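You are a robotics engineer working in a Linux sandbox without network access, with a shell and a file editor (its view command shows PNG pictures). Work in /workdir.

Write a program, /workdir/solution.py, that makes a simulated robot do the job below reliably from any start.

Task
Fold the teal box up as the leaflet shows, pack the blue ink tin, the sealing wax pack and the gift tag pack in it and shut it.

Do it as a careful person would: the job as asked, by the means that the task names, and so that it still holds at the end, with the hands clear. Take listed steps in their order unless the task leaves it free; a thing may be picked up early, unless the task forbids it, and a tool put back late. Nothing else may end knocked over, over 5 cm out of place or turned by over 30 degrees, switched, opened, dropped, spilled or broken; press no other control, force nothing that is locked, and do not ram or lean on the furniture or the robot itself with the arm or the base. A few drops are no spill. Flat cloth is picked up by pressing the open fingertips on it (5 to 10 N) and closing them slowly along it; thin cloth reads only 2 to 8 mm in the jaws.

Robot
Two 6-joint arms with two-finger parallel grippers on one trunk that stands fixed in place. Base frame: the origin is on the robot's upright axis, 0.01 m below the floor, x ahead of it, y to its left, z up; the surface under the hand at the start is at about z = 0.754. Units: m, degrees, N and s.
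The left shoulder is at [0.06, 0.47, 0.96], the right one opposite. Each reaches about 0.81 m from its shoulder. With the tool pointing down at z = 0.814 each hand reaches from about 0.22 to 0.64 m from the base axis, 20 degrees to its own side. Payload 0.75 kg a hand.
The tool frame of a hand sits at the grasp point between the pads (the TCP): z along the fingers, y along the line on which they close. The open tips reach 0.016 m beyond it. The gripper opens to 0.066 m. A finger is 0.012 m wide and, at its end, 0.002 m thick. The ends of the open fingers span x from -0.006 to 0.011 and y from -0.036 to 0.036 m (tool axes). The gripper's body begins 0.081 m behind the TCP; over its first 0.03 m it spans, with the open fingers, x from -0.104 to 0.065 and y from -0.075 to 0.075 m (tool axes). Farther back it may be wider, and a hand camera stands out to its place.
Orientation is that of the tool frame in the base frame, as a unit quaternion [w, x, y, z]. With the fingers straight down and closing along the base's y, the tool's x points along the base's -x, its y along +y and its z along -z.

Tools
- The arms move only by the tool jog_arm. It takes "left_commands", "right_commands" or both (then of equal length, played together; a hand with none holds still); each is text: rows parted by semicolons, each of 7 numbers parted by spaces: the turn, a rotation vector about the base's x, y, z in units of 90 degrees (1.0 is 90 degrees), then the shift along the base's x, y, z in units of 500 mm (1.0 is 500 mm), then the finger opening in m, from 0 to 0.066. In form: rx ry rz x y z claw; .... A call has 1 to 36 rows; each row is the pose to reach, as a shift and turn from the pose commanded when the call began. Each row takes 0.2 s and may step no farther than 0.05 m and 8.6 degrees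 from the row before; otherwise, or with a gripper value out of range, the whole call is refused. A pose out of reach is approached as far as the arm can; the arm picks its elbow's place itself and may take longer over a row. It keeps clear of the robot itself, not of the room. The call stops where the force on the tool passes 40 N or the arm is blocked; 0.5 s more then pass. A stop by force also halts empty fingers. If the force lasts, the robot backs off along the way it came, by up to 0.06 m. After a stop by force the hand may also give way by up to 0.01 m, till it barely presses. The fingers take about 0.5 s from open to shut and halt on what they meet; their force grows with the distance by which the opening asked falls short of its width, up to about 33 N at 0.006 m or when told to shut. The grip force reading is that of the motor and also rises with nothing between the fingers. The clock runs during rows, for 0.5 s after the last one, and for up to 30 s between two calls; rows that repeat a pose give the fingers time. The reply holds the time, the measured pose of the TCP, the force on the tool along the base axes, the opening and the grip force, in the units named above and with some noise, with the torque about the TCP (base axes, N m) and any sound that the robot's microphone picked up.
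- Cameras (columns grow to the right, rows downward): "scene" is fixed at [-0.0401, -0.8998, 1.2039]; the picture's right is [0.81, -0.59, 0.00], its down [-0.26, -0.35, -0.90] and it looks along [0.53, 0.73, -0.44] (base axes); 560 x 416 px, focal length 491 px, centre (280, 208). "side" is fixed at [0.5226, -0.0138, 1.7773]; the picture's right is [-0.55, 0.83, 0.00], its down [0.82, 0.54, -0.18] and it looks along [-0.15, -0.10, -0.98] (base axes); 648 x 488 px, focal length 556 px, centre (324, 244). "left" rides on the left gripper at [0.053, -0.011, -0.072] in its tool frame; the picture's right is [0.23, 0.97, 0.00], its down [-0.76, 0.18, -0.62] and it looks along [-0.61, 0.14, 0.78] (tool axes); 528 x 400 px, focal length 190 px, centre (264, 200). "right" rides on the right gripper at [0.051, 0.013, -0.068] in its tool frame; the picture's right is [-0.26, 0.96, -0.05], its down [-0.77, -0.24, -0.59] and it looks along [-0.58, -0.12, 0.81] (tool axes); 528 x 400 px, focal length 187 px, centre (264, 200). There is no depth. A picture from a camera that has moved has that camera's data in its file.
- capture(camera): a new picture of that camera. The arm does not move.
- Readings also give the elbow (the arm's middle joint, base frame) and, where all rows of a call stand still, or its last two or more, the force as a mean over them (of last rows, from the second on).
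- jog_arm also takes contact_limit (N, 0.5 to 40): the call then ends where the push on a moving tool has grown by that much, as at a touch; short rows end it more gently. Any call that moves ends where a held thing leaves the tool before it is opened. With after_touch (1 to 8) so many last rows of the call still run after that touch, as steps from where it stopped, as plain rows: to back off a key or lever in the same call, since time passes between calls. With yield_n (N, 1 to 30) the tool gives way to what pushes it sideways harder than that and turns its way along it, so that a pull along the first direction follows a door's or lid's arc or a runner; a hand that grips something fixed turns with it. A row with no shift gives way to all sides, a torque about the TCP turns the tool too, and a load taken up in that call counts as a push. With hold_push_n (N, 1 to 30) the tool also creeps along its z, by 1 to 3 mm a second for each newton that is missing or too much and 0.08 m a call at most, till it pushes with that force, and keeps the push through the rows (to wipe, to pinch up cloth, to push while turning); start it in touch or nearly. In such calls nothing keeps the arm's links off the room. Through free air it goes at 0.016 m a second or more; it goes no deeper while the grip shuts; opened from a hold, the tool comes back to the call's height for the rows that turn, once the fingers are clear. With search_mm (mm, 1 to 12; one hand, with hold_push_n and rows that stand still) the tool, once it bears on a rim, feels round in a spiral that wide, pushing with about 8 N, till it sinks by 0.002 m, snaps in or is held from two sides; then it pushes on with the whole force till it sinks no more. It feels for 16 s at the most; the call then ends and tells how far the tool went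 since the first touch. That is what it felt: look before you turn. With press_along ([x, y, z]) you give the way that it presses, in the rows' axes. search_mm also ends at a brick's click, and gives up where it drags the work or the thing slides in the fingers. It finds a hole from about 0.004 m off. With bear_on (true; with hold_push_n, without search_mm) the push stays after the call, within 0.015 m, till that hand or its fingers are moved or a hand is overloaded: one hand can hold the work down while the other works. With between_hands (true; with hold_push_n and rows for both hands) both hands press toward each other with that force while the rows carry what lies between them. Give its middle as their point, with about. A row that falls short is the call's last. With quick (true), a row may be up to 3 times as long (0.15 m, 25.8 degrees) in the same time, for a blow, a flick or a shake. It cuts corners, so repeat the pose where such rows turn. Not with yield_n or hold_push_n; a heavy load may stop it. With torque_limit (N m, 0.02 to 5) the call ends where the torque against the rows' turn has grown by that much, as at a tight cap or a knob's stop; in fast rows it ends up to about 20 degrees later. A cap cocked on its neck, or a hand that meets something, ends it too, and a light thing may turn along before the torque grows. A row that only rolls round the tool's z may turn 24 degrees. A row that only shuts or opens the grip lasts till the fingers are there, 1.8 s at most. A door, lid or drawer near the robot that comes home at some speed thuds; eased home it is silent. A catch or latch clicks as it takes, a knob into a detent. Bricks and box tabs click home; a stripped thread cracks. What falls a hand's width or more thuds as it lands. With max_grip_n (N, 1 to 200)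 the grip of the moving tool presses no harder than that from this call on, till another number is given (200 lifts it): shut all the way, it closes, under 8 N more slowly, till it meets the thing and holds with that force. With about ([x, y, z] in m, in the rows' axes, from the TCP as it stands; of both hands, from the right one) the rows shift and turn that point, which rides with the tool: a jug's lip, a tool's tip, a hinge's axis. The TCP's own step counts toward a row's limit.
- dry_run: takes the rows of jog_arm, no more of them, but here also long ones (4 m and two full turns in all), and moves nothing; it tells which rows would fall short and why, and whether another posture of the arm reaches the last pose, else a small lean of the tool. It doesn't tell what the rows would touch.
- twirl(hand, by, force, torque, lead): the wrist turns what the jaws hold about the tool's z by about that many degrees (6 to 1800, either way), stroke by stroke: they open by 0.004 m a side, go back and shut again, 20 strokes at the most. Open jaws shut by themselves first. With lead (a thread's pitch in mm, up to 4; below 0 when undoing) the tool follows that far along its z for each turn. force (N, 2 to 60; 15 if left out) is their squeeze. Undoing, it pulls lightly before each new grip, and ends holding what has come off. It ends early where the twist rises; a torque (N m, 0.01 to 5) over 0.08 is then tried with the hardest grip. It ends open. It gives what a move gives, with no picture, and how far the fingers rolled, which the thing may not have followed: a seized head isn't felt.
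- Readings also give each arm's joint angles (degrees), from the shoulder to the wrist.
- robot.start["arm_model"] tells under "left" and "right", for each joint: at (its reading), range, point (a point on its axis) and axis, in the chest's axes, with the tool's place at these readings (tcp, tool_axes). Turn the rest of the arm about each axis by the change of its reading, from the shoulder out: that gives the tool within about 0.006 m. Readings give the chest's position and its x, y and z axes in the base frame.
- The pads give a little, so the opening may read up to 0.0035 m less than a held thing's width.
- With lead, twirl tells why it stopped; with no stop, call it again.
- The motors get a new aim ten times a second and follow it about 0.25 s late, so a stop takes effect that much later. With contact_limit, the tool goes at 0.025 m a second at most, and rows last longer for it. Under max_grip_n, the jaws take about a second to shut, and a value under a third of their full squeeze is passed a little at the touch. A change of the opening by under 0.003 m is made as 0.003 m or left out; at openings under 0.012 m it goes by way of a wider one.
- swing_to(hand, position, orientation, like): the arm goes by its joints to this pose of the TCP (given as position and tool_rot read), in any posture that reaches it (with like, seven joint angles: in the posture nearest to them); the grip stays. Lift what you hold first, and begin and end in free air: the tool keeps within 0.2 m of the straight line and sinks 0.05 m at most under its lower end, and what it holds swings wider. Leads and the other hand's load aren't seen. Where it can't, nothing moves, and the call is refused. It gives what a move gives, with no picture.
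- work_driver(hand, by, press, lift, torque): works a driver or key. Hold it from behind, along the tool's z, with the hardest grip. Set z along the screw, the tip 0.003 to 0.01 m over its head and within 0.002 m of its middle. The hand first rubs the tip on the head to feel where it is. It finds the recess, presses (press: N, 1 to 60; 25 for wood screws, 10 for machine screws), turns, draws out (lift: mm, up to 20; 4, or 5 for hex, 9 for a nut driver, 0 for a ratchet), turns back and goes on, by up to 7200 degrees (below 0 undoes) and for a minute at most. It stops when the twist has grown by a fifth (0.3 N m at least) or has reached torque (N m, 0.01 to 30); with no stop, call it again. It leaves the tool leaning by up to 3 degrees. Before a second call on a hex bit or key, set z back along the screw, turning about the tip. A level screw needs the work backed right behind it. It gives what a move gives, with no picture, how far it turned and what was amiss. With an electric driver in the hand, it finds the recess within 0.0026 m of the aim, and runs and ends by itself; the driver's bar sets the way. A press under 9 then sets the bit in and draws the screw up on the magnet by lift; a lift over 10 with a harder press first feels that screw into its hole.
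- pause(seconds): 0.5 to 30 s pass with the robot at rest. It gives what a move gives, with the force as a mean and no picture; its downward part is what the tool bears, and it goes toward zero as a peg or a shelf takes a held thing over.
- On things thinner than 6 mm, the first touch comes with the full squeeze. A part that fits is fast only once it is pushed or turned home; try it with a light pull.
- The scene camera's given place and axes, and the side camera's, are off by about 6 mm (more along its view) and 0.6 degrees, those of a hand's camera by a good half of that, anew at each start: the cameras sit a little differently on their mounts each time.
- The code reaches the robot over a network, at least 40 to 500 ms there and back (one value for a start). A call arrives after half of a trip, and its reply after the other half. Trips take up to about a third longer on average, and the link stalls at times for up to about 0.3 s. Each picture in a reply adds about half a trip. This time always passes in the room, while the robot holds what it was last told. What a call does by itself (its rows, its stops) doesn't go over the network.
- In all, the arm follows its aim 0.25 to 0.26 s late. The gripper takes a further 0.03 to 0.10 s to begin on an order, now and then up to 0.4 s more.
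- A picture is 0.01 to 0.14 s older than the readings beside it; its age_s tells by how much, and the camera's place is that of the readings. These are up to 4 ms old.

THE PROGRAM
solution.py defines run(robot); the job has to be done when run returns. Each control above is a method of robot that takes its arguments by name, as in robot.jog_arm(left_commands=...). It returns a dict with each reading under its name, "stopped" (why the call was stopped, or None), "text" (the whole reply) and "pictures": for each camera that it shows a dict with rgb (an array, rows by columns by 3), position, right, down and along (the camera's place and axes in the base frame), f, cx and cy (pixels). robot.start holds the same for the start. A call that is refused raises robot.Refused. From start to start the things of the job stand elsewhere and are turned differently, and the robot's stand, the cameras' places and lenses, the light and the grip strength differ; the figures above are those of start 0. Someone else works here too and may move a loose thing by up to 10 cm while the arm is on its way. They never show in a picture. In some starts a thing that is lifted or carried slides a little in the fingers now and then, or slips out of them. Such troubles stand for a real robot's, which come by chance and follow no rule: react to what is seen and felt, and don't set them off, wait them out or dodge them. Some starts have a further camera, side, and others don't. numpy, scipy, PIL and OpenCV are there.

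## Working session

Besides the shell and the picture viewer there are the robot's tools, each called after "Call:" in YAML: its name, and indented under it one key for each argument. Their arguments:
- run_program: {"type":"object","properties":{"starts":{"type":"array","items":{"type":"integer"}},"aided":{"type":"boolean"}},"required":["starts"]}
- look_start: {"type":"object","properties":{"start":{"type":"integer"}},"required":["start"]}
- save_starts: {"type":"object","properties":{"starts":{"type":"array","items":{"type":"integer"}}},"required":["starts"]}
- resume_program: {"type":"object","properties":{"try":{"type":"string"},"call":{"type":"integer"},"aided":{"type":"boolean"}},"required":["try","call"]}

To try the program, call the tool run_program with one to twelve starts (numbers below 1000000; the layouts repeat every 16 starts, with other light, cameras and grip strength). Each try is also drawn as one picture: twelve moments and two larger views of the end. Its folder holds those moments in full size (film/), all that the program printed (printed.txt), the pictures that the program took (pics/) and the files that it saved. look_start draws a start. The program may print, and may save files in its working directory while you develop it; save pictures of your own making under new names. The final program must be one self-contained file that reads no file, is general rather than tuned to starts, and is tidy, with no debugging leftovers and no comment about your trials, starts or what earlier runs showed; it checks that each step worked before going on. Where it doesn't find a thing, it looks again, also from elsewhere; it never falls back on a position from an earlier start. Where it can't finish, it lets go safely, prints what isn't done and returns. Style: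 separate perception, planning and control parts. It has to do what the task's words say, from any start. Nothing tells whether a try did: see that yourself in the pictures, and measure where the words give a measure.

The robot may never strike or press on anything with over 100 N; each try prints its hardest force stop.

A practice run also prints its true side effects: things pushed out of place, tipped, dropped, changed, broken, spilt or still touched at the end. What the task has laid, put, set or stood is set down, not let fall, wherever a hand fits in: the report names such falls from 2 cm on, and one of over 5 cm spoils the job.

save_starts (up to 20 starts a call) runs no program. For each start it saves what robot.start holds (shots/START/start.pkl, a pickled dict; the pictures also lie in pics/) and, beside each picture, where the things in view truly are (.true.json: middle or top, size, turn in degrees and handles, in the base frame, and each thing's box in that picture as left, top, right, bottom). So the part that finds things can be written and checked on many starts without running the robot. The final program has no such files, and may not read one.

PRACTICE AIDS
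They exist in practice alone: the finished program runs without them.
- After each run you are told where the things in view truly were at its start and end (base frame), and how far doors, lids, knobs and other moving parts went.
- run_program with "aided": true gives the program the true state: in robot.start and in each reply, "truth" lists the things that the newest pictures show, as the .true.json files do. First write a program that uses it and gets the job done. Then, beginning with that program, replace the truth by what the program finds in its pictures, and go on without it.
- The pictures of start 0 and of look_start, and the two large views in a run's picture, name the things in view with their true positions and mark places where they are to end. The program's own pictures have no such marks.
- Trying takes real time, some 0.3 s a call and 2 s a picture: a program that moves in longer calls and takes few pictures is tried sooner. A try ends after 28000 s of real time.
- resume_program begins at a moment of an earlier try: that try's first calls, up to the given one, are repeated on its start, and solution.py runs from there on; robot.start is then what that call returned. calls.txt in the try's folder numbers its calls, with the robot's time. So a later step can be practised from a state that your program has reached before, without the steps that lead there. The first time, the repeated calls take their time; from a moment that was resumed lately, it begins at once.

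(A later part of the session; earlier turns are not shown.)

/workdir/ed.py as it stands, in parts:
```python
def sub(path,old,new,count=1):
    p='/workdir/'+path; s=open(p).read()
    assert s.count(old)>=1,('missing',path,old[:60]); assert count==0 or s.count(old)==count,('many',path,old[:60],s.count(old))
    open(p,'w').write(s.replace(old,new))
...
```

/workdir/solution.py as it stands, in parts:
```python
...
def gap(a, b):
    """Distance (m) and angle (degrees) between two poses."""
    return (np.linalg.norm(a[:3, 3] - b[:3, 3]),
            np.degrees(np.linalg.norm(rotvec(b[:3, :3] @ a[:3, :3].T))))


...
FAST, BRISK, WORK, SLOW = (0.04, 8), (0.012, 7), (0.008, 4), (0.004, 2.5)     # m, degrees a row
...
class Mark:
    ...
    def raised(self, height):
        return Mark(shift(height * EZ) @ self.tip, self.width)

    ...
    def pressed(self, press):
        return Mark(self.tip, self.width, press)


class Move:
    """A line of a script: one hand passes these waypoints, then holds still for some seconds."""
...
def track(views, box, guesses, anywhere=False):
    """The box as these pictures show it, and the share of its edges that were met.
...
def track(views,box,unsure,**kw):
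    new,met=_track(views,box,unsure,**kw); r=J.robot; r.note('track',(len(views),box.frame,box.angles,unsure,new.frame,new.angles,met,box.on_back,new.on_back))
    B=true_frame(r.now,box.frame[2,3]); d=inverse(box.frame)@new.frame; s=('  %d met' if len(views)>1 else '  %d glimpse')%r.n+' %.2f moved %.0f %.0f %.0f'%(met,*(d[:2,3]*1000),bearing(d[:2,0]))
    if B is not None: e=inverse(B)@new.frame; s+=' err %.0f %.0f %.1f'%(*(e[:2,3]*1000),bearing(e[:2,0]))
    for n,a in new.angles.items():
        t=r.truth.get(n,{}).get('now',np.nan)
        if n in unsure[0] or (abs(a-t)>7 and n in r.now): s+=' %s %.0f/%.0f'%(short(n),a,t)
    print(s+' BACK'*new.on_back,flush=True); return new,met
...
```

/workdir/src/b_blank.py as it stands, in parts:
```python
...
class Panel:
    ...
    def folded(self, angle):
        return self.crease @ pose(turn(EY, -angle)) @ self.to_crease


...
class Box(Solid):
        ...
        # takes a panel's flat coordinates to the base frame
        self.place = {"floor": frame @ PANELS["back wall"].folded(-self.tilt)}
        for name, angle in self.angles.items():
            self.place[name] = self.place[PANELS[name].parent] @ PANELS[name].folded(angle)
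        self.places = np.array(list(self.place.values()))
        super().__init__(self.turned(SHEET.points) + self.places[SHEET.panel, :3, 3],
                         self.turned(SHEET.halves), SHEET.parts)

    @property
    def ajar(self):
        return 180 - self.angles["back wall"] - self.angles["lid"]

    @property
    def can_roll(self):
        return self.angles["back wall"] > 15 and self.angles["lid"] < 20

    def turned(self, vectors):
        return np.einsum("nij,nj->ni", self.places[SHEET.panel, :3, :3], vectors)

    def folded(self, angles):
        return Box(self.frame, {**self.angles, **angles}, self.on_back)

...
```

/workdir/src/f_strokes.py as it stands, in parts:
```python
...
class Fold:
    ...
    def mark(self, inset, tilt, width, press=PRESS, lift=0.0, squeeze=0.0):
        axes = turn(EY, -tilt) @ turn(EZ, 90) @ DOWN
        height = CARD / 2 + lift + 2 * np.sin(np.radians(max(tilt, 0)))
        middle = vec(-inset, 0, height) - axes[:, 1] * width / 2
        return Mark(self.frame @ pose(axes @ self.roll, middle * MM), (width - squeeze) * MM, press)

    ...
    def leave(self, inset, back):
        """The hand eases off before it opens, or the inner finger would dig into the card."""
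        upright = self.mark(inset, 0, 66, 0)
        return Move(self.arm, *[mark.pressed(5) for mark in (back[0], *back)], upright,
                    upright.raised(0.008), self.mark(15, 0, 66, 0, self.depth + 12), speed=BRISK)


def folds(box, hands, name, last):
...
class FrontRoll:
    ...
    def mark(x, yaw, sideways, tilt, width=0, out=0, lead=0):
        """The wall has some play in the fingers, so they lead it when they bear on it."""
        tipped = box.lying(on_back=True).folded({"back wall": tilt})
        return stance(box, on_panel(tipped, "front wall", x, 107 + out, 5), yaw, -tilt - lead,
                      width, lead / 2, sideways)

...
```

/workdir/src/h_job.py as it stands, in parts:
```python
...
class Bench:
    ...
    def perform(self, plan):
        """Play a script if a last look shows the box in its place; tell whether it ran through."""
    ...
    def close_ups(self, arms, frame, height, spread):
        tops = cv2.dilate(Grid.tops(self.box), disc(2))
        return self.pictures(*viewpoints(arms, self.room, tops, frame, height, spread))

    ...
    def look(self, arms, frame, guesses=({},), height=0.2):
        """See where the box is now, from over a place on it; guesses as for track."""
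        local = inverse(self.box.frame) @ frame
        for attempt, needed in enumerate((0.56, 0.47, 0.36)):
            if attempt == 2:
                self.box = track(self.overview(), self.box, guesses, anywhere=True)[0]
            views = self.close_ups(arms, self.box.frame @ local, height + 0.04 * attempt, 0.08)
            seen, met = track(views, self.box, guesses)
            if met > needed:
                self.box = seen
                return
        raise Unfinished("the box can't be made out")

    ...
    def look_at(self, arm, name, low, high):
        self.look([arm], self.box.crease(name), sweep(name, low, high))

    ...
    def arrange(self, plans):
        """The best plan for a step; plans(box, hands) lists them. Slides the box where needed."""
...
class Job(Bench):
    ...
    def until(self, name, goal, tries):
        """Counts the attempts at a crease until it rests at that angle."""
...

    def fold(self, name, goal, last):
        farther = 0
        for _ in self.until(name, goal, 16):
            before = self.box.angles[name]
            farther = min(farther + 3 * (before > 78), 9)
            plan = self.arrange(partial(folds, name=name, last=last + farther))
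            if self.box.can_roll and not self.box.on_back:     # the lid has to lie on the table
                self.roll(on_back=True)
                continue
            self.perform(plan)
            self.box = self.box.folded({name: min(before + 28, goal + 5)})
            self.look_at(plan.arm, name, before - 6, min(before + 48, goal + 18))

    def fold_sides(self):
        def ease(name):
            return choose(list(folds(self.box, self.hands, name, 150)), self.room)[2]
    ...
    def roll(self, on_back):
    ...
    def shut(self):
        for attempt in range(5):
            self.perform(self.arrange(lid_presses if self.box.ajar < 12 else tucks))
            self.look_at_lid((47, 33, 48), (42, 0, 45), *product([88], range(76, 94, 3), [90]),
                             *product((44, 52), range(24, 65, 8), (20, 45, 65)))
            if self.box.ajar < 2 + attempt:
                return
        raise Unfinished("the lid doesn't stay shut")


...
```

```bash
cd /workdir && cp -r src /tmp/src_084 && ./py - <<'E'
from ed import *
sub('src/f_strokes.py','''        upright = self.mark(inset, 0, 66, 0)
        return Move(self.arm, *[mark.pressed(5) for mark in (back[0], *back)], upright,
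                    upright.raised(0.008), self.mark(15, 0, 66, 0, self.depth + 12), speed=BRISK)
''','''        upright = self.mark(inset, 0, 66, 0)
        above = self.mark(min(inset, 41), 0, 66, 0, self.depth + 12)
        return Move(self.arm, *[mark.pressed(5) for mark in (back[0], *back)], upright,
                    upright.raised(0.008), above, speed=BRISK)
''')
sub('src/h_job.py','''            views = self.close_ups(arms, self.box.frame @ local, height + 0.04 * attempt, 0.08)
            seen, met = track(views, self.box, guesses)
            if met > needed:
                self.box = seen
                return
''','''            aim = self.box.frame @ local
            views = self.close_ups(arms, aim, height + 0.04 * attempt, 0.08)
            seen, met = track(views, self.box, guesses)
            if met > needed:
                self.box = seen
                if attempt == 2 or gap(aim, seen.frame @ local)[0] < 0.04:
                    return
''')
sub('src/h_job.py','''    def fold(self, name, goal, last):
        farther = 0
        for _ in self.until(name, goal, 16):
            before = self.box.angles[name]
            farther = min(farther + 3 * (before > 78), 9)
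            plan = self.arrange(partial(folds, name=name, last=last + farther))
            if self.box.can_roll and not self.box.on_back:     # the lid has to lie on the table
                self.roll(on_back=True)
                continue
            self.perform(plan)
            self.box = self.box.folded({name: min(before + 28, goal + 5)})
            self.look_at(plan.arm, name, before - 6, min(before + 48, goal + 18))
''','''    def fold(self, name, goal, last):
        farther = 0
        for _ in self.until(name, goal, 16):
            before = self.box.angles[name]
            farther = min(farther + 3 * (before > 78), 9)
            plan = self.arrange(partial(folds, name=name, last=last + farther))
            check = partial(self.look_at, plan.arm, name, before - 6, min(before + 48, goal + 18))
            if not self.box.lid_in_air:
                self.perform(plan)
                self.box = self.box.folded({name: min(before + 28, goal + 5)})
                check()
            if self.box.lid_in_air:
                self.roll(on_back=True)
                check()
''')
sub('src/b_blank.py','''    def turned(self, vectors):''','''    @property
    def lid_in_air(self):
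        return self.can_roll and not self.on_back

    def turned(self, vectors):''')
sub('src/h_job.py','''*product((44, 52), range(24, 65, 8), (20, 45, 65)))''','''*product((8, 26, 44, 52), range(24, 65, 8), (20, 45, 65)))''')
E
awk 'length>100' src/*.py; python3 tmp/unused.py; cat src/*.py > solution.py; python3 -c "import solution" && wc -l solution.py
```

```text
[]
2122 solution.py
```

Call:
run_program:
  starts: [97,98,99,101,102,103,104,105,106,108,109,123]

```text
start 97: the program ran to its end; ended at 1552 s after 636 calls; force stops 0; side effects: none; picture: runs/085_start97/film.png
truly, at the start (base frame, m): teal box middle [0.333, -0.059, 0.753], turned -173.0 degrees; blue ink tin middle [0.344, 0.212, 0.765], turned 32.0 degrees; teal box inside top [0.333, -0.061, 0.755], turned -173.0 degrees; sealing wax pack middle [0.328, 0.29, 0.766], turned -6.0 degrees; gift tag pack middle [0.337, 0.364, 0.764], turned 171.0 degrees; teal box front wall middle [0.32, 0.048, 0.753], turned to -0.0 degrees (shut 90.0, open 0.0); teal box left side middle [0.453, -0.045, 0.753], turned to 0.0 degrees (shut 90.0, open 0.0); picking tray middle [0.342, 0.292, 0.758], turned -7.0 degrees; teal box wall top middle [0.317, 0.078, 0.753], turned to -0.0 degrees (shut 90.0, open 0.0); teal box back wall middle [0.346, -0.167, 0.753], turned to -0.0 degrees (shut 90.0, open 0.0); teal box left front ear middle [0.44, 0.062, 0.753], turned to -0.0 degrees (shut 90.0, open 0.0); teal box right side middle [0.213, -0.073, 0.753], turned to 0.0 degrees (shut 90.0, open 0.0); teal box inner wall middle [0.313, 0.107, 0.753], turned to -0.0 degrees (shut 90.0, open 0.0); teal box right front ear middle [0.201, 0.033, 0.753], turned to -0.0 degrees (shut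 90.0, open 0.0); teal box left back ear middle [0.465, -0.152, 0.753], turned to 0.0 degrees (shut 90.0, open 0.0); teal box right back ear middle [0.226, -0.18, 0.753], turned to 0.0 degrees (shut 90.0, open 0.0)
truly, at the end (base frame, m): teal box middle [0.354, -0.039, 0.753], turned -160.0 degrees; blue ink tin middle [0.317, -0.029, 0.764], turned -70.0 degrees; teal box inside top [0.355, -0.04, 0.755], turned -160.0 degrees; sealing wax pack middle [0.381, -0.08, 0.764], turned 20.0 degrees; gift tag pack middle [0.381, -0.011, 0.763], turned -70.0 degrees; picking tray middle [0.342, 0.292, 0.758], turned -7.0 degrees; teal box right back ear middle [0.32, -0.134, 0.78], turned to 89.5 degrees (shut 90.0, open 0.0); teal box back wall middle [0.382, -0.117, 0.78], turned to 87.6 degrees (shut 90.0, open 0.0); teal box right lid wing middle [0.272, -0.072, 0.787], turned to 94.0 degrees (shut 90.0, open 0.0); teal box right side middle [0.265, -0.07, 0.78], turned to 89.8 degrees (shut 90.0, open 0.0); teal box left back ear middle [0.441, -0.091, 0.78], turned to 89.5 degrees (shut 90.0, open 0.0); teal box lid middle [0.356, -0.045, 0.807], turned to 91.9 degrees (shut 90.0, open 0.0); teal box wall top middle [0.328, 0.035, 0.807], turned to 84.3 degrees (shut 90.0, open 0.0); teal box front wall middle [0.327, 0.038, 0.78], turned to 89.5 degrees (shut 90.0, open 0.0); teal box inner wall middle [0.329, 0.032, 0.781], turned to 94.9 degrees (shut 90.0, open 0.0); teal box lid flap middle [0.33, 0.027, 0.786], turned to 87.8 degrees (shut 90.0, open 0.0)
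truly, parts that move: teal box front wall turns from 90 (shut) to 0 (open) degrees: -0 at the start, -3.1 to 90.5 on the way, 89.5 at the end; teal box left side turns from 90 (shut) to 0 (open) degrees: 0 at the start, 0 to 148.1 on the way, 89.9 at the end; teal box wall top turns from 90 (shut) to 0 (open) degrees: -0 at the start, -0.1 to 97.3 on the way, 84.3 at the end; teal box back wall turns from 90 (shut) to 0 (open) degrees: -0 at the start, -2.4 to 90.5 on the way, 87.6 at the end; teal box left front ear turns from 90 (shut) to 0 (open) degrees: -0 at the start, -33.5 to 141.3 on the way, 89.6 at the end; teal box right side turns from 90 (shut) to 0 (open) degrees: 0 at the start, 0 to 147.6 on the way, 89.8 at the end; teal box inner wall turns from 90 (shut) to 0 (open) degrees: -0 at the start, -0 to 109.8 on the way, 94.9 at the end; teal box right front ear turns from 90 (shut) to 0 (open) degrees: -0 at the start, -29 to 140.7 on the way, 89.6 at the end

start 98: the program ran to its end; ended at 1707 s after 706 calls; force stops 1, the hardest at 40 N; side effects: none; picture: runs/085_start98/film.png
truly, at the start (base frame, m): teal box middle [0.352, -0.146, 0.738], turned -175.0 degrees; blue ink tin middle [0.332, 0.157, 0.75], turned 83.0 degrees; teal box inside top [0.352, -0.147, 0.74], turned -175.0 degrees; sealing wax pack middle [0.401, 0.175, 0.75], turned -64.0 degrees; gift tag pack middle [0.463, 0.219, 0.749], turned 37.0 degrees; teal box back wall middle [0.362, -0.254, 0.738], turned to -0.0 degrees (shut 90.0, open 0.0); teal box left side middle [0.472, -0.135, 0.738], turned to 0.0 degrees (shut 90.0, open 0.0); teal box left back ear middle [0.482, -0.242, 0.738], turned to 0.0 degrees (shut 90.0, open 0.0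); teal box front wall middle [0.342, -0.038, 0.738], turned to -0.0 degrees (shut 90.0, open 0.0); teal box right side middle [0.232, -0.156, 0.738], turned to 0.0 degrees (shut 90.0, open 0.0); teal box right back ear middle [0.242, -0.264, 0.738], turned to 0.0 degrees (shut 90.0, open 0.0); teal box left front ear middle [0.462, -0.028, 0.738], turned to -0.0 degrees (shut 90.0, open 0.0); teal box lid middle [0.371, -0.356, 0.738], turned to 0.0 degrees (shut 90.0, open 0.0); teal box wall top middle [0.34, -0.008, 0.738], turned to -0.0 degrees (shut 90.0, open 0.0); box leaflet middle [0.64, -0.241, 0.869], turned -102.0 degrees; teal box left lid wing middle [0.481, -0.35, 0.738], turned to 0.0 degrees (shut 90.0, open 0.0)
truly, at the end (base frame, m): teal box middle [0.352, -0.033, 0.738], turned -171.0 degrees; blue ink tin middle [0.313, -0.023, 0.749], turned -80.0 degrees; teal box inside top [0.352, -0.035, 0.74], turned -171.0 degrees; sealing wax pack middle [0.368, -0.083, 0.749], turned 10.0 degrees; gift tag pack middle [0.384, -0.011, 0.748], turned -80.0 degrees; picking tray middle [0.402, 0.184, 0.742], turned -70.0 degrees; teal box right back ear middle [0.3, -0.121, 0.765], turned to 89.5 degrees (shut 90.0, open 0.0); teal box back wall middle [0.365, -0.114, 0.765], turned to 88.9 degrees (shut 90.0, open 0.0); teal box left back ear middle [0.428, -0.1, 0.765], turned to 89.8 degrees (shut 90.0, open 0.0); box leaflet middle [0.648, -0.242, 0.869], turned -101.0 degrees; teal box wall top middle [0.339, 0.044, 0.791], turned to 88.6 degrees (shut 90.0, open 0.0); teal box lid middle [0.352, -0.039, 0.791], turned to 90.9 degrees (shut 90.0, open 0.0); teal box right lid wing middle [0.264, -0.05, 0.771], turned to 91.7 degrees (shut 90.0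, open 0.0); teal box right side middle [0.258, -0.049, 0.765], turned to 89.2 degrees (shut 90.0, open 0.0); teal box front wall middle [0.338, 0.048, 0.765], turned to 89.5 degrees (shut 90.0, open 0.0); teal box left front ear middle [0.403, 0.055, 0.765], turned to 89.6 degrees (shut 90.0, open 0.0)
truly, parts that move: teal box back wall turns from 90 (shut) to 0 (open) degrees: -0 at the start, -2 to 90.5 on the way, 88.9 at the end; teal box left side turns from 90 (shut) to 0 (open) degrees: 0 at the start, 0 to 145 on the way, 89.3 at the end; teal box left back ear turns from 90 (shut) to 0 (open) degrees: 0 at the start, -20.1 to 150.8 on the way, 89.8 at the end; teal box front wall turns from 90 (shut) to 0 (open) degrees: -0 at the start, -1.6 to 90.5 on the way, 89.5 at the end; teal box right side turns from 90 (shut) to 0 (open) degrees: 0 at the start, 0 to 144.1 on the way, 89.2 at the end; teal box right back ear turns from 90 (shut) to 0 (open) degrees: 0 at the start, -21.9 to 153 on the way, 89.5 at the end; teal box left front ear turns from 90 (shut) to 0 (open) degrees: -0 at the start, -19.9 to 141.4 on the way, 89.6 at the end; teal box lid turns from 90 (shut) to 0 (open) degrees: 0 at the start, -1.1 to 90.9 on the way, 90.9 at the end

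start 99: the program ran to its end; ended at 1654 s after 714 calls; force stops 1, the hardest at 40 N; side effects: none; picture: runs/085_start99/film.png
truly, at the start (base frame, m): teal box middle [0.402, -0.086, 0.737], turned -164.0 degrees; blue ink tin middle [0.257, 0.215, 0.749], turned -42.0 degrees; teal box inside top [0.403, -0.088, 0.738], turned -164.0 degrees; sealing wax pack middle [0.343, 0.232, 0.749], turned 142.0 degrees; gift tag pack middle [0.414, 0.247, 0.748], turned -34.0 degrees; teal box right side middle [0.286, -0.12, 0.737], turned to 0.0 degrees (shut 90.0, open 0.0); teal box right front ear middle [0.256, -0.017, 0.737], turned to -0.0 degrees (shut 90.0, open 0.0); teal box front wall middle [0.371, 0.018, 0.737], turned to -0.0 degrees (shut 90.0, open 0.0); teal box right back ear middle [0.317, -0.223, 0.737], turned to 0.0 degrees (shut 90.0, open 0.0); teal box back wall middle [0.433, -0.19, 0.737], turned to -0.0 degrees (shut 90.0, open 0.0); teal box wall top middle [0.363, 0.046, 0.737], turned to -0.0 degrees (shut 90.0, open 0.0); teal box inner wall middle [0.355, 0.075, 0.737], turned to -0.0 degrees (shut 90.0, open 0.0); picking tray middle [0.327, 0.241, 0.741], turned -86.0 degrees; teal box left side middle [0.518, -0.052, 0.737], turned to 0.0 degrees (shut 90.0, open 0.0); teal box left front ear middle [0.487, 0.051, 0.737], turned to -0.0 degrees (shut 90.0, open 0.0); teal box left back ear middle [0.548, -0.155, 0.737], turned to 0.0 degrees (shut 90.0, open 0.0)
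truly, at the end (base frame, m): teal box middle [0.384, -0.016, 0.737], turned -165.0 degrees; blue ink tin middle [0.348, -0.006, 0.748], turned 107.0 degrees; teal box inside top [0.384, -0.017, 0.738], turned -165.0 degrees; sealing wax pack middle [0.406, -0.061, 0.748], turned -164.0 degrees; gift tag pack middle [0.41, 0.015, 0.747], turned -74.0 degrees; picking tray middle [0.33, 0.242, 0.741], turned -86.0 degrees; teal box right back ear middle [0.342, -0.109, 0.763], turned to 89.5 degrees (shut 90.0, open 0.0); desk calendar middle [0.648, 0.422, 0.83], turned 118.0 degrees; teal box back wall middle [0.406, -0.095, 0.763], turned to 87.6 degrees (shut 90.0, open 0.0); teal box wall top middle [0.363, 0.06, 0.79], turned to 80.9 degrees (shut 90.0, open 0.0); teal box front wall middle [0.362, 0.063, 0.763], turned to 89.5 degrees (shut 90.0, open 0.0); teal box left front ear middle [0.425, 0.077, 0.764], turned to 89.6 degrees (shut 90.0, open 0.0); teal box inner wall middle [0.364, 0.056, 0.765], turned to 98.3 degrees (shut 90.0, open 0.0); teal box lid flap middle [0.365, 0.052, 0.768], turned to 87.6 degrees (shut 90.0, open 0.0); teal box right lid wing middle [0.299, -0.043, 0.77], turned to 93.1 degrees (shut 90.0, open 0.0); teal box right side middle [0.293, -0.041, 0.763], turned to 89.7 degrees (shut 90.0, open 0.0)
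truly, parts that move: teal box right side turns from 90 (shut) to 0 (open) degrees: 0 at the start, 0 to 142 on the way, 89.7 at the end; teal box right front ear turns from 90 (shut) to 0 (open) degrees: -0 at the start, -16.2 to 141.4 on the way, 89.6 at the end; teal box front wall turns from 90 (shut) to 0 (open) degrees: -0 at the start, -1.7 to 91.1 on the way, 89.5 at the end; teal box right back ear turns from 90 (shut) to 0 (open) degrees: 0 at the start, -16.2 to 154.2 on the way, 89.5 at the end; teal box back wall turns from 90 (shut) to 0 (open) degrees: -0 at the start, -3.2 to 90.5 on the way, 87.6 at the end; teal box wall top turns from 90 (shut) to 0 (open) degrees: -0 at the start, -0.1 to 91.7 on the way, 80.9 at the end; teal box inner wall turns from 90 (shut) to 0 (open) degrees: -0 at the start, -0 to 121.7 on the way, 98.3 at the end; teal box left side turns from 90 (shut) to 0 (open) degrees: 0 at the start, 0 to 144.5 on the way, 89.4 at the end

start 101: the program ran to its end; ended at 1490 s after 686 calls; force stops 0; side effects: none; picture: runs/085_start101/film.png
truly, at the start (base frame, m): teal box middle [0.326, 0.043, 0.744], turned -176.0 degrees; blue ink tin middle [0.216, 0.352, 0.755], turned 50.0 degrees; teal box inside top [0.326, 0.041, 0.745], turned -176.0 degrees; sealing wax pack middle [0.283, 0.338, 0.756], turned 83.0 degrees; gift tag pack middle [0.37, 0.342, 0.755], turned 6.0 degrees; teal box right side middle [0.206, 0.034, 0.744], turned to 0.0 degrees (shut 90.0, open 0.0); teal box front wall middle [0.318, 0.151, 0.744], turned to -0.0 degrees (shut 90.0, open 0.0); teal box back wall middle [0.334, -0.065, 0.744], turned to -0.0 degrees (shut 90.0, open 0.0); teal box right front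 ear middle [0.198, 0.141, 0.744], turned to -0.0 degrees (shut 90.0, open 0.0); teal box wall top middle [0.316, 0.18, 0.744], turned to -0.0 degrees (shut 90.0, open 0.0); teal box right back ear middle [0.214, -0.073, 0.744], turned to 0.0 degrees (shut 90.0, open 0.0); teal box left side middle [0.446, 0.052, 0.744], turned to 0.0 degrees (shut 90.0, open 0.0); teal box inner wall middle [0.314, 0.21, 0.744], turned to -0.0 degrees (shut 90.0, open 0.0); teal box left front ear middle [0.438, 0.159, 0.744], turned to -0.0 degrees (shut 90.0, open 0.0); picking tray middle [0.285, 0.349, 0.749], turned -86.0 degrees; teal box left back ear middle [0.454, -0.056, 0.744], turned to 0.0 degrees (shut 90.0, open 0.0)
truly, at the end (base frame, m): teal box middle [0.418, -0.022, 0.744], turned -166.0 degrees; blue ink tin middle [0.377, -0.018, 0.754], turned 104.0 degrees; teal box inside top [0.419, -0.023, 0.745], turned -166.0 degrees; sealing wax pack middle [0.435, -0.073, 0.754], turned -165.0 degrees; gift tag pack middle [0.446, 0.013, 0.754], turned 104.0 degrees; picking tray middle [0.285, 0.349, 0.749], turned -86.0 degrees; teal box right back ear middle [0.374, -0.113, 0.771], turned to 89.5 degrees (shut 90.0, open 0.0); teal box back wall middle [0.438, -0.101, 0.77], turned to 88.5 degrees (shut 90.0, open 0.0); teal box wall top middle [0.4, 0.055, 0.797], turned to 80.1 degrees (shut 90.0, open 0.0); teal box front wall middle [0.399, 0.058, 0.77], turned to 89.5 degrees (shut 90.0, open 0.0); teal box right lid wing middle [0.334, -0.045, 0.777], turned to 94.5 degrees (shut 90.0, open 0.0); box leaflet middle [0.609, 0.151, 0.875], turned -84.0 degrees; teal box right side middle [0.327, -0.044, 0.77], turned to 89.2 degrees (shut 90.0, open 0.0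); teal box inner wall middle [0.401, 0.051, 0.772], turned to 99.1 degrees (shut 90.0, open 0.0); teal box right front ear middle [0.337, 0.039, 0.771], turned to 89.6 degrees (shut 90.0, open 0.0); teal box lid flap middle [0.402, 0.047, 0.776], turned to 88.8 degrees (shut 90.0, open 0.0)
truly, parts that move: teal box right side turns from 90 (shut) to 0 (open) degrees: 0 at the start, 0 to 147 on the way, 89.2 at the end; teal box front wall turns from 90 (shut) to 0 (open) degrees: -0 at the start, -3.6 to 91.1 on the way, 89.5 at the end; teal box back wall turns from 90 (shut) to 0 (open) degrees: -0 at the start, -3.1 to 90.5 on the way, 88.5 at the end; teal box right front ear turns from 90 (shut) to 0 (open) degrees: -0 at the start, -33 to 140.9 on the way, 89.6 at the end; teal box wall top turns from 90 (shut) to 0 (open) degrees: -0 at the start, -0.1 to 90 on the way, 80.1 at the end; teal box right back ear turns from 90 (shut) to 0 (open) degrees: 0 at the start, -33 to 153.1 on the way, 89.5 at the end; teal box left side turns from 90 (shut) to 0 (open) degrees: 0 at the start, 0 to 142.5 on the way, 89.3 at the end; teal box inner wall turns from 90 (shut) to 0 (open) degrees: -0 at the start, -0 to 110.8 on the way, 99.1 at the end

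start 102: the program ran to its end; ended at 1611 s after 735 calls; force stops 1, the hardest at 40 N; side effects: none; picture: runs/085_start102/film.png
truly, at the start (base frame, m): teal box middle [0.339, -0.087, 0.747], turned 179.0 degrees; blue ink tin middle [0.277, 0.371, 0.758], turned 64.0 degrees; teal box inside top [0.338, -0.089, 0.749], turned 179.0 degrees; sealing wax pack middle [0.282, 0.289, 0.76], turned -143.0 degrees; gift tag pack middle [0.306, 0.208, 0.758], turned -105.0 degrees; teal box front wall middle [0.34, 0.021, 0.747], turned to -0.0 degrees (shut 90.0, open 0.0); teal box wall top middle [0.341, 0.051, 0.747], turned to -0.0 degrees (shut 90.0, open 0.0); teal box left side middle [0.459, -0.089, 0.747], turned to 0.0 degrees (shut 90.0, open 0.0); teal box inner wall middle [0.341, 0.08, 0.747], turned to -0.0 degrees (shut 90.0, open 0.0); teal box left front ear middle [0.461, 0.019, 0.747], turned to -0.0 degrees (shut 90.0, open 0.0); teal box right side middle [0.218, -0.085, 0.747], turned to 0.0 degrees (shut 90.0, open 0.0); teal box back wall middle [0.337, -0.195, 0.747], turned to -0.0 degrees (shut 90.0, open 0.0); teal box right front ear middle [0.22, 0.022, 0.747], turned to -0.0 degrees (shut 90.0, open 0.0); teal box left back ear middle [0.457, -0.196, 0.747], turned to 0.0 degrees (shut 90.0, open 0.0); box leaflet middle [0.61, -0.037, 0.878], turned -98.0 degrees; teal box right back ear middle [0.216, -0.193, 0.747], turned to 0.0 degrees (shut 90.0, open 0.0)
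truly, at the end (base frame, m): teal box middle [0.342, 0.004, 0.747], turned -169.0 degrees; blue ink tin middle [0.302, 0.014, 0.757], turned -78.0 degrees; teal box inside top [0.342, 0.003, 0.749], turned -169.0 degrees; sealing wax pack middle [0.359, -0.044, 0.758], turned 11.0 degrees; gift tag pack middle [0.373, 0.028, 0.757], turned 100.0 degrees; picking tray middle [0.306, 0.283, 0.752], turned 2.0 degrees; teal box wall top middle [0.327, 0.082, 0.801], turned to 82.8 degrees (shut 90.0, open 0.0); teal box front wall middle [0.326, 0.085, 0.774], turned to 89.5 degrees (shut 90.0, open 0.0); teal box left front ear middle [0.391, 0.094, 0.774], turned to 89.6 degrees (shut 90.0, open 0.0); teal box inner wall middle [0.328, 0.078, 0.775], turned to 96.5 degrees (shut 90.0, open 0.0); teal box lid flap middle [0.328, 0.074, 0.78], turned to 88.4 degrees (shut 90.0, open 0.0); teal box right back ear middle [0.293, -0.085, 0.774], turned to 89.5 degrees (shut 90.0, open 0.0); teal box right front ear middle [0.263, 0.069, 0.774], turned to 89.6 degrees (shut 90.0, open 0.0); teal box back wall middle [0.358, -0.076, 0.774], turned to 88.1 degrees (shut 90.0, open 0.0); teal box left back ear middle [0.421, -0.06, 0.774], turned to 89.9 degrees (shut 90.0, open 0.0)
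truly, parts that move: teal box front wall turns from 90 (shut) to 0 (open) degrees: -0 at the start, -3.2 to 90.5 on the way, 89.5 at the end; teal box wall top turns from 90 (shut) to 0 (open) degrees: -0 at the start, -0.1 to 97.8 on the way, 82.8 at the end; teal box left side turns from 90 (shut) to 0 (open) degrees: 0 at the start, 0 to 147 on the way, 89.5 at the end; teal box inner wall turns from 90 (shut) to 0 (open) degrees: -0 at the start, -0 to 110.8 on the way, 96.5 at the end; teal box left front ear turns from 90 (shut) to 0 (open) degrees: -0 at the start, -28 to 142 on the way, 89.6 at the end; teal box right side turns from 90 (shut) to 0 (open) degrees: 0 at the start, 0 to 143.4 on the way, 89.2 at the end; teal box back wall turns from 90 (shut) to 0 (open) degrees: -0 at the start, -1.9 to 90.5 on the way, 88.1 at the end; teal box right front ear turns from 90 (shut) to 0 (open) degrees: -0 at the start, -20 to 142.5 on the way, 89.6 at the end

start 103: the program ran to its end; ended at 1634 s after 691 calls; force stops 0; side effects: none; picture: runs/085_start103/film.png
truly, at the start (base frame, m): teal box middle [0.454, -0.204, 0.75], turned 173.0 degrees; blue ink tin middle [0.536, 0.052, 0.762], turned -168.0 degrees; teal box inside top [0.453, -0.205, 0.752], turned 173.0 degrees; sealing wax pack middle [0.526, 0.165, 0.763], turned 176.0 degrees; gift tag pack middle [0.509, 0.238, 0.762], turned -3.0 degrees; teal box right side middle [0.334, -0.189, 0.75], turned to 0.0 degrees (shut 90.0, open 0.0); teal box right front ear middle [0.347, -0.082, 0.75], turned to -0.0 degrees (shut 90.0, open 0.0); teal box front wall middle [0.467, -0.096, 0.75], turned to -0.0 degrees (shut 90.0, open 0.0); teal box wall top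 middle [0.471, -0.066, 0.75], turned to -0.0 degrees (shut 90.0, open 0.0); teal box right back ear middle [0.321, -0.295, 0.75], turned to 0.0 degrees (shut 90.0, open 0.0); teal box back wall middle [0.44, -0.311, 0.75], turned to -0.0 degrees (shut 90.0, open 0.0); teal box inner wall middle [0.474, -0.037, 0.75], turned to -0.0 degrees (shut 90.0, open 0.0); teal box left side middle [0.573, -0.219, 0.75], turned to 0.0 degrees (shut 90.0, open 0.0); teal box left front ear middle [0.587, -0.112, 0.75], turned to -0.0 degrees (shut 90.0, open 0.0); teal box left back ear middle [0.56, -0.325, 0.75], turned to 0.0 degrees (shut 90.0, open 0.0); teal box right lid wing middle [0.318, -0.403, 0.75], turned to 0.0 degrees (shut 90.0, open 0.0)
truly, at the end (base frame, m): teal box middle [0.384, -0.077, 0.75], turned 174.0 degrees; blue ink tin middle [0.354, -0.057, 0.761], turned 85.0 degrees; teal box inside top [0.384, -0.079, 0.752], turned 174.0 degrees; sealing wax pack middle [0.388, -0.131, 0.762], turned 174.0 degrees; gift tag pack middle [0.416, -0.066, 0.761], turned -96.0 degrees; teal box back wall middle [0.375, -0.159, 0.777], turned to 87.7 degrees (shut 90.0, open 0.0); teal box right back ear middle [0.311, -0.149, 0.777], turned to 89.6 degrees (shut 90.0, open 0.0); teal box left back ear middle [0.44, -0.162, 0.777], turned to 89.5 degrees (shut 90.0, open 0.0); teal box lid middle [0.383, -0.084, 0.802], turned to 93.1 degrees (shut 90.0, open 0.0); teal box right lid wing middle [0.295, -0.072, 0.782], turned to 92.5 degrees (shut 90.0, open 0.0); teal box right side middle [0.29, -0.068, 0.777], turned to 89.9 degrees (shut 90.0, open 0.0); teal box left lid wing middle [0.471, -0.09, 0.782], turned to 95.1 degrees (shut 90.0, open 0.0);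 picking tray middle [0.523, 0.14, 0.755], turned 7.0 degrees; teal box left side middle [0.477, -0.087, 0.777], turned to 89.7 degrees (shut 90.0, open 0.0)
truly, parts that move: teal box right side turns from 90 (shut) to 0 (open) degrees: 0 at the start, 0 to 150.9 on the way, 89.9 at the end; teal box right front ear turns from 90 (shut) to 0 (open) degrees: -0 at the start, -44.7 to 141.9 on the way, 89.6 at the end; teal box front wall turns from 90 (shut) to 0 (open) degrees: -0 at the start, -3.7 to 90.5 on the way, 89.5 at the end; teal box wall top turns from 90 (shut) to 0 (open) degrees: -0 at the start, -0.1 to 98.3 on the way, 86.3 at the end; teal box right back ear turns from 90 (shut) to 0 (open) degrees: 0 at the start, -44.6 to 154.3 on the way, 89.6 at the end; teal box back wall turns from 90 (shut) to 0 (open) degrees: -0 at the start, -1.6 to 90.5 on the way, 87.7 at the end; teal box inner wall turns from 90 (shut) to 0 (open) degrees: -0 at the start, -0 to 109.7 on the way, 93.7 at the end; teal box left side turns from 90 (shut) to 0 (open) degrees: 0 at the start, 0 to 142.7 on the way, 89.7 at the end

start 104: the program ran to its end; ended at 1693 s after 643 calls; force stops 1, the hardest at 40 N; side effects: none; picture: runs/085_start104/film.png
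truly, at the start (base frame, m): teal box middle [0.396, -0.152, 0.744], turned -171.0 degrees; blue ink tin middle [0.536, 0.102, 0.756], turned 77.0 degrees; teal box inside top [0.397, -0.153, 0.746], turned -171.0 degrees; sealing wax pack middle [0.481, 0.188, 0.756], turned -142.0 degrees; gift tag pack middle [0.46, 0.256, 0.756], turned 52.0 degrees; teal box right side middle [0.277, -0.171, 0.744], turned to 0.0 degrees (shut 90.0, open 0.0); teal box right front ear middle [0.26, -0.065, 0.744], turned to -0.0 degrees (shut 90.0, open 0.0); teal box front wall middle [0.379, -0.045, 0.744], turned to -0.0 degrees (shut 90.0, open 0.0); teal box wall top middle [0.375, -0.015, 0.744], turned to -0.0 degrees (shut 90.0, open 0.0); teal box inner wall middle [0.37, 0.014, 0.744], turned to -0.0 degrees (shut 90.0, open 0.0); teal box right back ear middle [0.294, -0.277, 0.744], turned to 0.0 degrees (shut 90.0, open 0.0); teal box back wall middle [0.413, -0.259, 0.744], turned to -0.0 degrees (shut 90.0, open 0.0); teal box left side middle [0.516, -0.133, 0.744], turned to 0.0 degrees (shut 90.0, open 0.0); teal box left front ear middle [0.498, -0.026, 0.744], turned to -0.0 degrees (shut 90.0, open 0.0); teal box left back ear middle [0.532, -0.239, 0.744], turned to 0.0 degrees (shut 90.0, open 0.0); teal box lid middle [0.43, -0.36, 0.744], turned to 0.0 degrees (shut 90.0, open 0.0)
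truly, at the end (base frame, m): teal box middle [0.379, -0.059, 0.744], turned 175.0 degrees; blue ink tin middle [0.34, -0.039, 0.755], turned 84.0 degrees; teal box inside top [0.379, -0.06, 0.746], turned 175.0 degrees; sealing wax pack middle [0.382, -0.111, 0.755], turned -6.0 degrees; gift tag pack middle [0.412, -0.043, 0.755], turned -95.0 degrees; teal box back wall middle [0.371, -0.141, 0.771], turned to 87.6 degrees (shut 90.0, open 0.0); teal box right back ear middle [0.307, -0.131, 0.771], turned to 89.5 degrees (shut 90.0, open 0.0); teal box left back ear middle [0.436, -0.143, 0.771], turned to 89.5 degrees (shut 90.0, open 0.0); picking tray middle [0.485, 0.175, 0.749], turned 26.0 degrees; teal box lid middle [0.378, -0.066, 0.797], turned to 92.3 degrees (shut 90.0, open 0.0); teal box right lid wing middle [0.292, -0.054, 0.777], turned to 95.1 degrees (shut 90.0, open 0.0); teal box right side middle [0.285, -0.05, 0.771], turned to 89.4 degrees (shut 90.0, open 0.0); teal box left lid wing middle [0.467, -0.071, 0.777], turned to 93.0 degrees (shut 90.0, open 0.0); teal box wall top middle [0.387, 0.02, 0.797], turned to 87.4 degrees (shut 90.0, open 0.0); teal box left side middle [0.473, -0.068, 0.771], turned to 89.4 degrees (shut 90.0, open 0.0); teal box right front ear middle [0.322, 0.026, 0.771], turned to 89.6 degrees (shut 90.0, open 0.0)
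truly, parts that move: teal box right side turns from 90 (shut) to 0 (open) degrees: 0 at the start, 0 to 148.6 on the way, 89.4 at the end; teal box right front ear turns from 90 (shut) to 0 (open) degrees: -0 at the start, -32.7 to 142.2 on the way, 89.6 at the end; teal box front wall turns from 90 (shut) to 0 (open) degrees: -0 at the start, -4 to 90.5 on the way, 89.5 at the end; teal box wall top turns from 90 (shut) to 0 (open) degrees: -0 at the start, -0.1 to 97.4 on the way, 87.4 at the end; teal box inner wall turns from 90 (shut) to 0 (open) degrees: -0 at the start, -0 to 109.6 on the way, 91.8 at the end; teal box right back ear turns from 90 (shut) to 0 (open) degrees: 0 at the start, -32.7 to 153.7 on the way, 89.5 at the end; teal box back wall turns from 90 (shut) to 0 (open) degrees: -0 at the start, -1.7 to 90.5 on the way, 87.6 at the end; teal box left side turns from 90 (shut) to 0 (open) degrees: 0 at the start, 0 to 145.4 on the way, 89.4 at the end

start 105: the program ran to its end; ended at 1597 s after 654 calls; force stops 0; side effects: none; picture: runs/085_start105/film.png
truly, at the start (base frame, m): teal box middle [0.362, -0.08, 0.746], turned 177.0 degrees; blue ink tin middle [0.417, 0.364, 0.758], turned -131.0 degrees; teal box inside top [0.362, -0.082, 0.748], turned 177.0 degrees; sealing wax pack middle [0.404, 0.287, 0.757], turned -38.0 degrees; gift tag pack middle [0.366, 0.241, 0.759], turned -41.0 degrees; picking tray middle [0.404, 0.287, 0.751], turned 153.0 degrees; teal box inner wall middle [0.37, 0.087, 0.746], turned to -0.0 degrees (shut 90.0, open 0.0); teal box right front ear middle [0.247, 0.033, 0.746], turned to -0.0 degrees (shut 90.0, open 0.0); teal box right side middle [0.241, -0.074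, 0.746], turned to 0.0 degrees (shut 90.0, open 0.0); teal box front wall middle [0.367, 0.028, 0.746], turned to -0.0 degrees (shut 90.0, open 0.0); teal box wall top middle [0.368, 0.058, 0.746], turned to -0.0 degrees (shut 90.0, open 0.0); teal box right back ear middle [0.236, -0.182, 0.746], turned to 0.0 degrees (shut 90.0, open 0.0); teal box back wall middle [0.356, -0.188, 0.746], turned to -0.0 degrees (shut 90.0, open 0.0); teal box left front ear middle [0.487, 0.021, 0.746], turned to -0.0 degrees (shut 90.0, open 0.0); teal box left side middle [0.482, -0.086, 0.746], turned to 0.0 degrees (shut 90.0, open 0.0); teal box left back ear middle [0.477, -0.194, 0.746], turned to 0.0 degrees (shut 90.0, open 0.0)
truly, at the end (base frame, m): teal box middle [0.357, -0.057, 0.746], turned -165.0 degrees; blue ink tin middle [0.318, -0.048, 0.757], turned 105.0 degrees; teal box inside top [0.357, -0.058, 0.748], turned -165.0 degrees; sealing wax pack middle [0.38, -0.108, 0.757], turned -165.0 degrees; gift tag pack middle [0.386, -0.032, 0.758], turned 105.0 degrees; picking tray middle [0.404, 0.287, 0.751], turned 153.0 degrees; teal box right back ear middle [0.314, -0.149, 0.773], turned to 89.5 degrees (shut 90.0, open 0.0); teal box back wall middle [0.378, -0.137, 0.773], turned to 87.7 degrees (shut 90.0, open 0.0); teal box right lid wing middle [0.272, -0.082, 0.78], turned to 92.2 degrees (shut 90.0, open 0.0); teal box left back ear middle [0.44, -0.116, 0.773], turned to 89.4 degrees (shut 90.0, open 0.0); teal box right side middle [0.266, -0.08, 0.773], turned to 89.2 degrees (shut 90.0, open 0.0); teal box lid middle [0.359, -0.063, 0.801], turned to 91.5 degrees (shut 90.0, open 0.0); box leaflet middle [0.649, -0.208, 0.878], turned -93.0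 degrees; teal box wall top middle [0.337, 0.019, 0.8], turned to 78.1 degrees (shut 90.0, open 0.0); teal box left front ear middle [0.4, 0.036, 0.773], turned to 89.6 degrees (shut 90.0, open 0.0); teal box front wall middle [0.336, 0.023, 0.773], turned to 89.6 degrees (shut 90.0, open 0.0)
truly, parts that move: teal box inner wall turns from 90 (shut) to 0 (open) degrees: -0 at the start, -0 to 121.3 on the way, 100.9 at the end; teal box right front ear turns from 90 (shut) to 0 (open) degrees: -0 at the start, -34.1 to 141.7 on the way, 89.6 at the end; teal box right side turns from 90 (shut) to 0 (open) degrees: 0 at the start, 0 to 148.7 on the way, 89.2 at the end; teal box front wall turns from 90 (shut) to 0 (open) degrees: -0 at the start, -2.6 to 91.1 on the way, 89.6 at the end; teal box wall top turns from 90 (shut) to 0 (open) degrees: -0 at the start, -0.1 to 88.6 on the way, 78.1 at the end; teal box right back ear turns from 90 (shut) to 0 (open) degrees: 0 at the start, -34 to 153.1 on the way, 89.5 at the end; teal box back wall turns from 90 (shut) to 0 (open) degrees: -0 at the start, -2.6 to 90.5 on the way, 87.7 at the end; teal box left front ear turns from 90 (shut) to 0 (open) degrees: -0 at the start, -16.7 to 140.6 on the way, 89.6 at the end

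start 106: the program ran to its end; ended at 1632 s after 689 calls; force stops 1, the hardest at 40 N; side effects: none; picture: runs/085_start106/film.png
truly, at the start (base frame, m): teal box middle [0.377, -0.246, 0.746], turned 176.0 degrees; blue ink tin middle [0.42, 0.008, 0.757], turned -63.0 degrees; teal box inside top [0.377, -0.248, 0.748], turned 176.0 degrees; sealing wax pack middle [0.436, 0.101, 0.757], turned -63.0 degrees; gift tag pack middle [0.483, 0.195, 0.758], turned 155.0 degrees; teal box front wall middle [0.385, -0.138, 0.746], turned to -0.0 degrees (shut 90.0, open 0.0); teal box right side middle [0.257, -0.238, 0.746], turned to 0.0 degrees (shut 90.0, open 0.0); teal box wall top middle [0.387, -0.109, 0.746], turned to -0.0 degrees (shut 90.0, open 0.0); teal box right front ear middle [0.265, -0.13, 0.746], turned to -0.0 degrees (shut 90.0, open 0.0); teal box inner wall middle [0.389, -0.079, 0.746], turned to -0.0 degrees (shut 90.0, open 0.0); teal box back wall middle [0.369, -0.354, 0.746], turned to -0.0 degrees (shut 90.0, open 0.0); teal box left side middle [0.498, -0.255, 0.746], turned to 0.0 degrees (shut 90.0, open 0.0); teal box left front ear middle [0.505, -0.148, 0.746], turned to -0.0 degrees (shut 90.0, open 0.0); teal box right back ear middle [0.249, -0.345, 0.746], turned to 0.0 degrees (shut 90.0, open 0.0); teal box left back ear middle [0.49, -0.362, 0.746], turned to 0.0 degrees (shut 90.0, open 0.0); picking tray middle [0.449, 0.101, 0.751], turned -27.0 degrees
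truly, at the end (base frame, m): teal box middle [0.332, -0.112, 0.746], turned 169.0 degrees; blue ink tin middle [0.301, -0.09, 0.757], turned -99.0 degrees; teal box inside top [0.332, -0.114, 0.748], turned 169.0 degrees; sealing wax pack middle [0.329, -0.167, 0.756], turned -10.0 degrees; gift tag pack middle [0.367, -0.102, 0.758], turned 79.0 degrees; teal box back wall middle [0.317, -0.194, 0.773], turned to 87.7 degrees (shut 90.0, open 0.0); teal box left back ear middle [0.381, -0.201, 0.773], turned to 89.5 degrees (shut 90.0, open 0.0); teal box right back ear middle [0.254, -0.178, 0.773], turned to 89.5 degrees (shut 90.0, open 0.0); teal box lid middle [0.331, -0.119, 0.798], turned to 93.2 degrees (shut 90.0, open 0.0); teal box left lid wing middle [0.418, -0.133, 0.778], turned to 93.1 degrees (shut 90.0, open 0.0); teal box left side middle [0.424, -0.13, 0.773], turned to 89.7 degrees (shut 90.0, open 0.0); teal box right lid wing middle [0.244, -0.1, 0.778], turned to 93.2 degrees (shut 90.0, open 0.0); teal box right side middle [0.239, -0.095, 0.773], turned to 89.7 degrees (shut 90.0, open 0.0); box leaflet middle [0.676, -0.347, 0.878], turned -92.0 degrees; teal box wall top middle [0.346, -0.035, 0.8], turned to 86.3 degrees (shut 90.0, open 0.0); picking tray middle [0.453, 0.101, 0.751], turned -26.0 degrees
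truly, parts that move: teal box front wall turns from 90 (shut) to 0 (open) degrees: -0 at the start, -1.4 to 90.7 on the way, 89.5 at the end; teal box right side turns from 90 (shut) to 0 (open) degrees: 0 at the start, 0 to 143.1 on the way, 89.7 at the end; teal box wall top turns from 90 (shut) to 0 (open) degrees: -0 at the start, -0.2 to 97.7 on the way, 86.3 at the end; teal box right front ear turns from 90 (shut) to 0 (open) degrees: -0 at the start, -19.1 to 142.7 on the way, 89.6 at the end; teal box inner wall turns from 90 (shut) to 0 (open) degrees: -0 at the start, -0 to 109.1 on the way, 93 at the end; teal box back wall turns from 90 (shut) to 0 (open) degrees: -0 at the start, -1.7 to 90.5 on the way, 87.7 at the end; teal box left side turns from 90 (shut) to 0 (open) degrees: 0 at the start, 0 to 144.5 on the way, 89.7 at the end; teal box left front ear turns from 90 (shut) to 0 (open) degrees: -0 at the start, -22.7 to 141.4 on the way, 89.6 at the end

start 108: the program ran to its end; ended at 1653 s after 763 calls; force stops 1, the hardest at 40 N; side effects: none; picture: runs/085_start108/film.png
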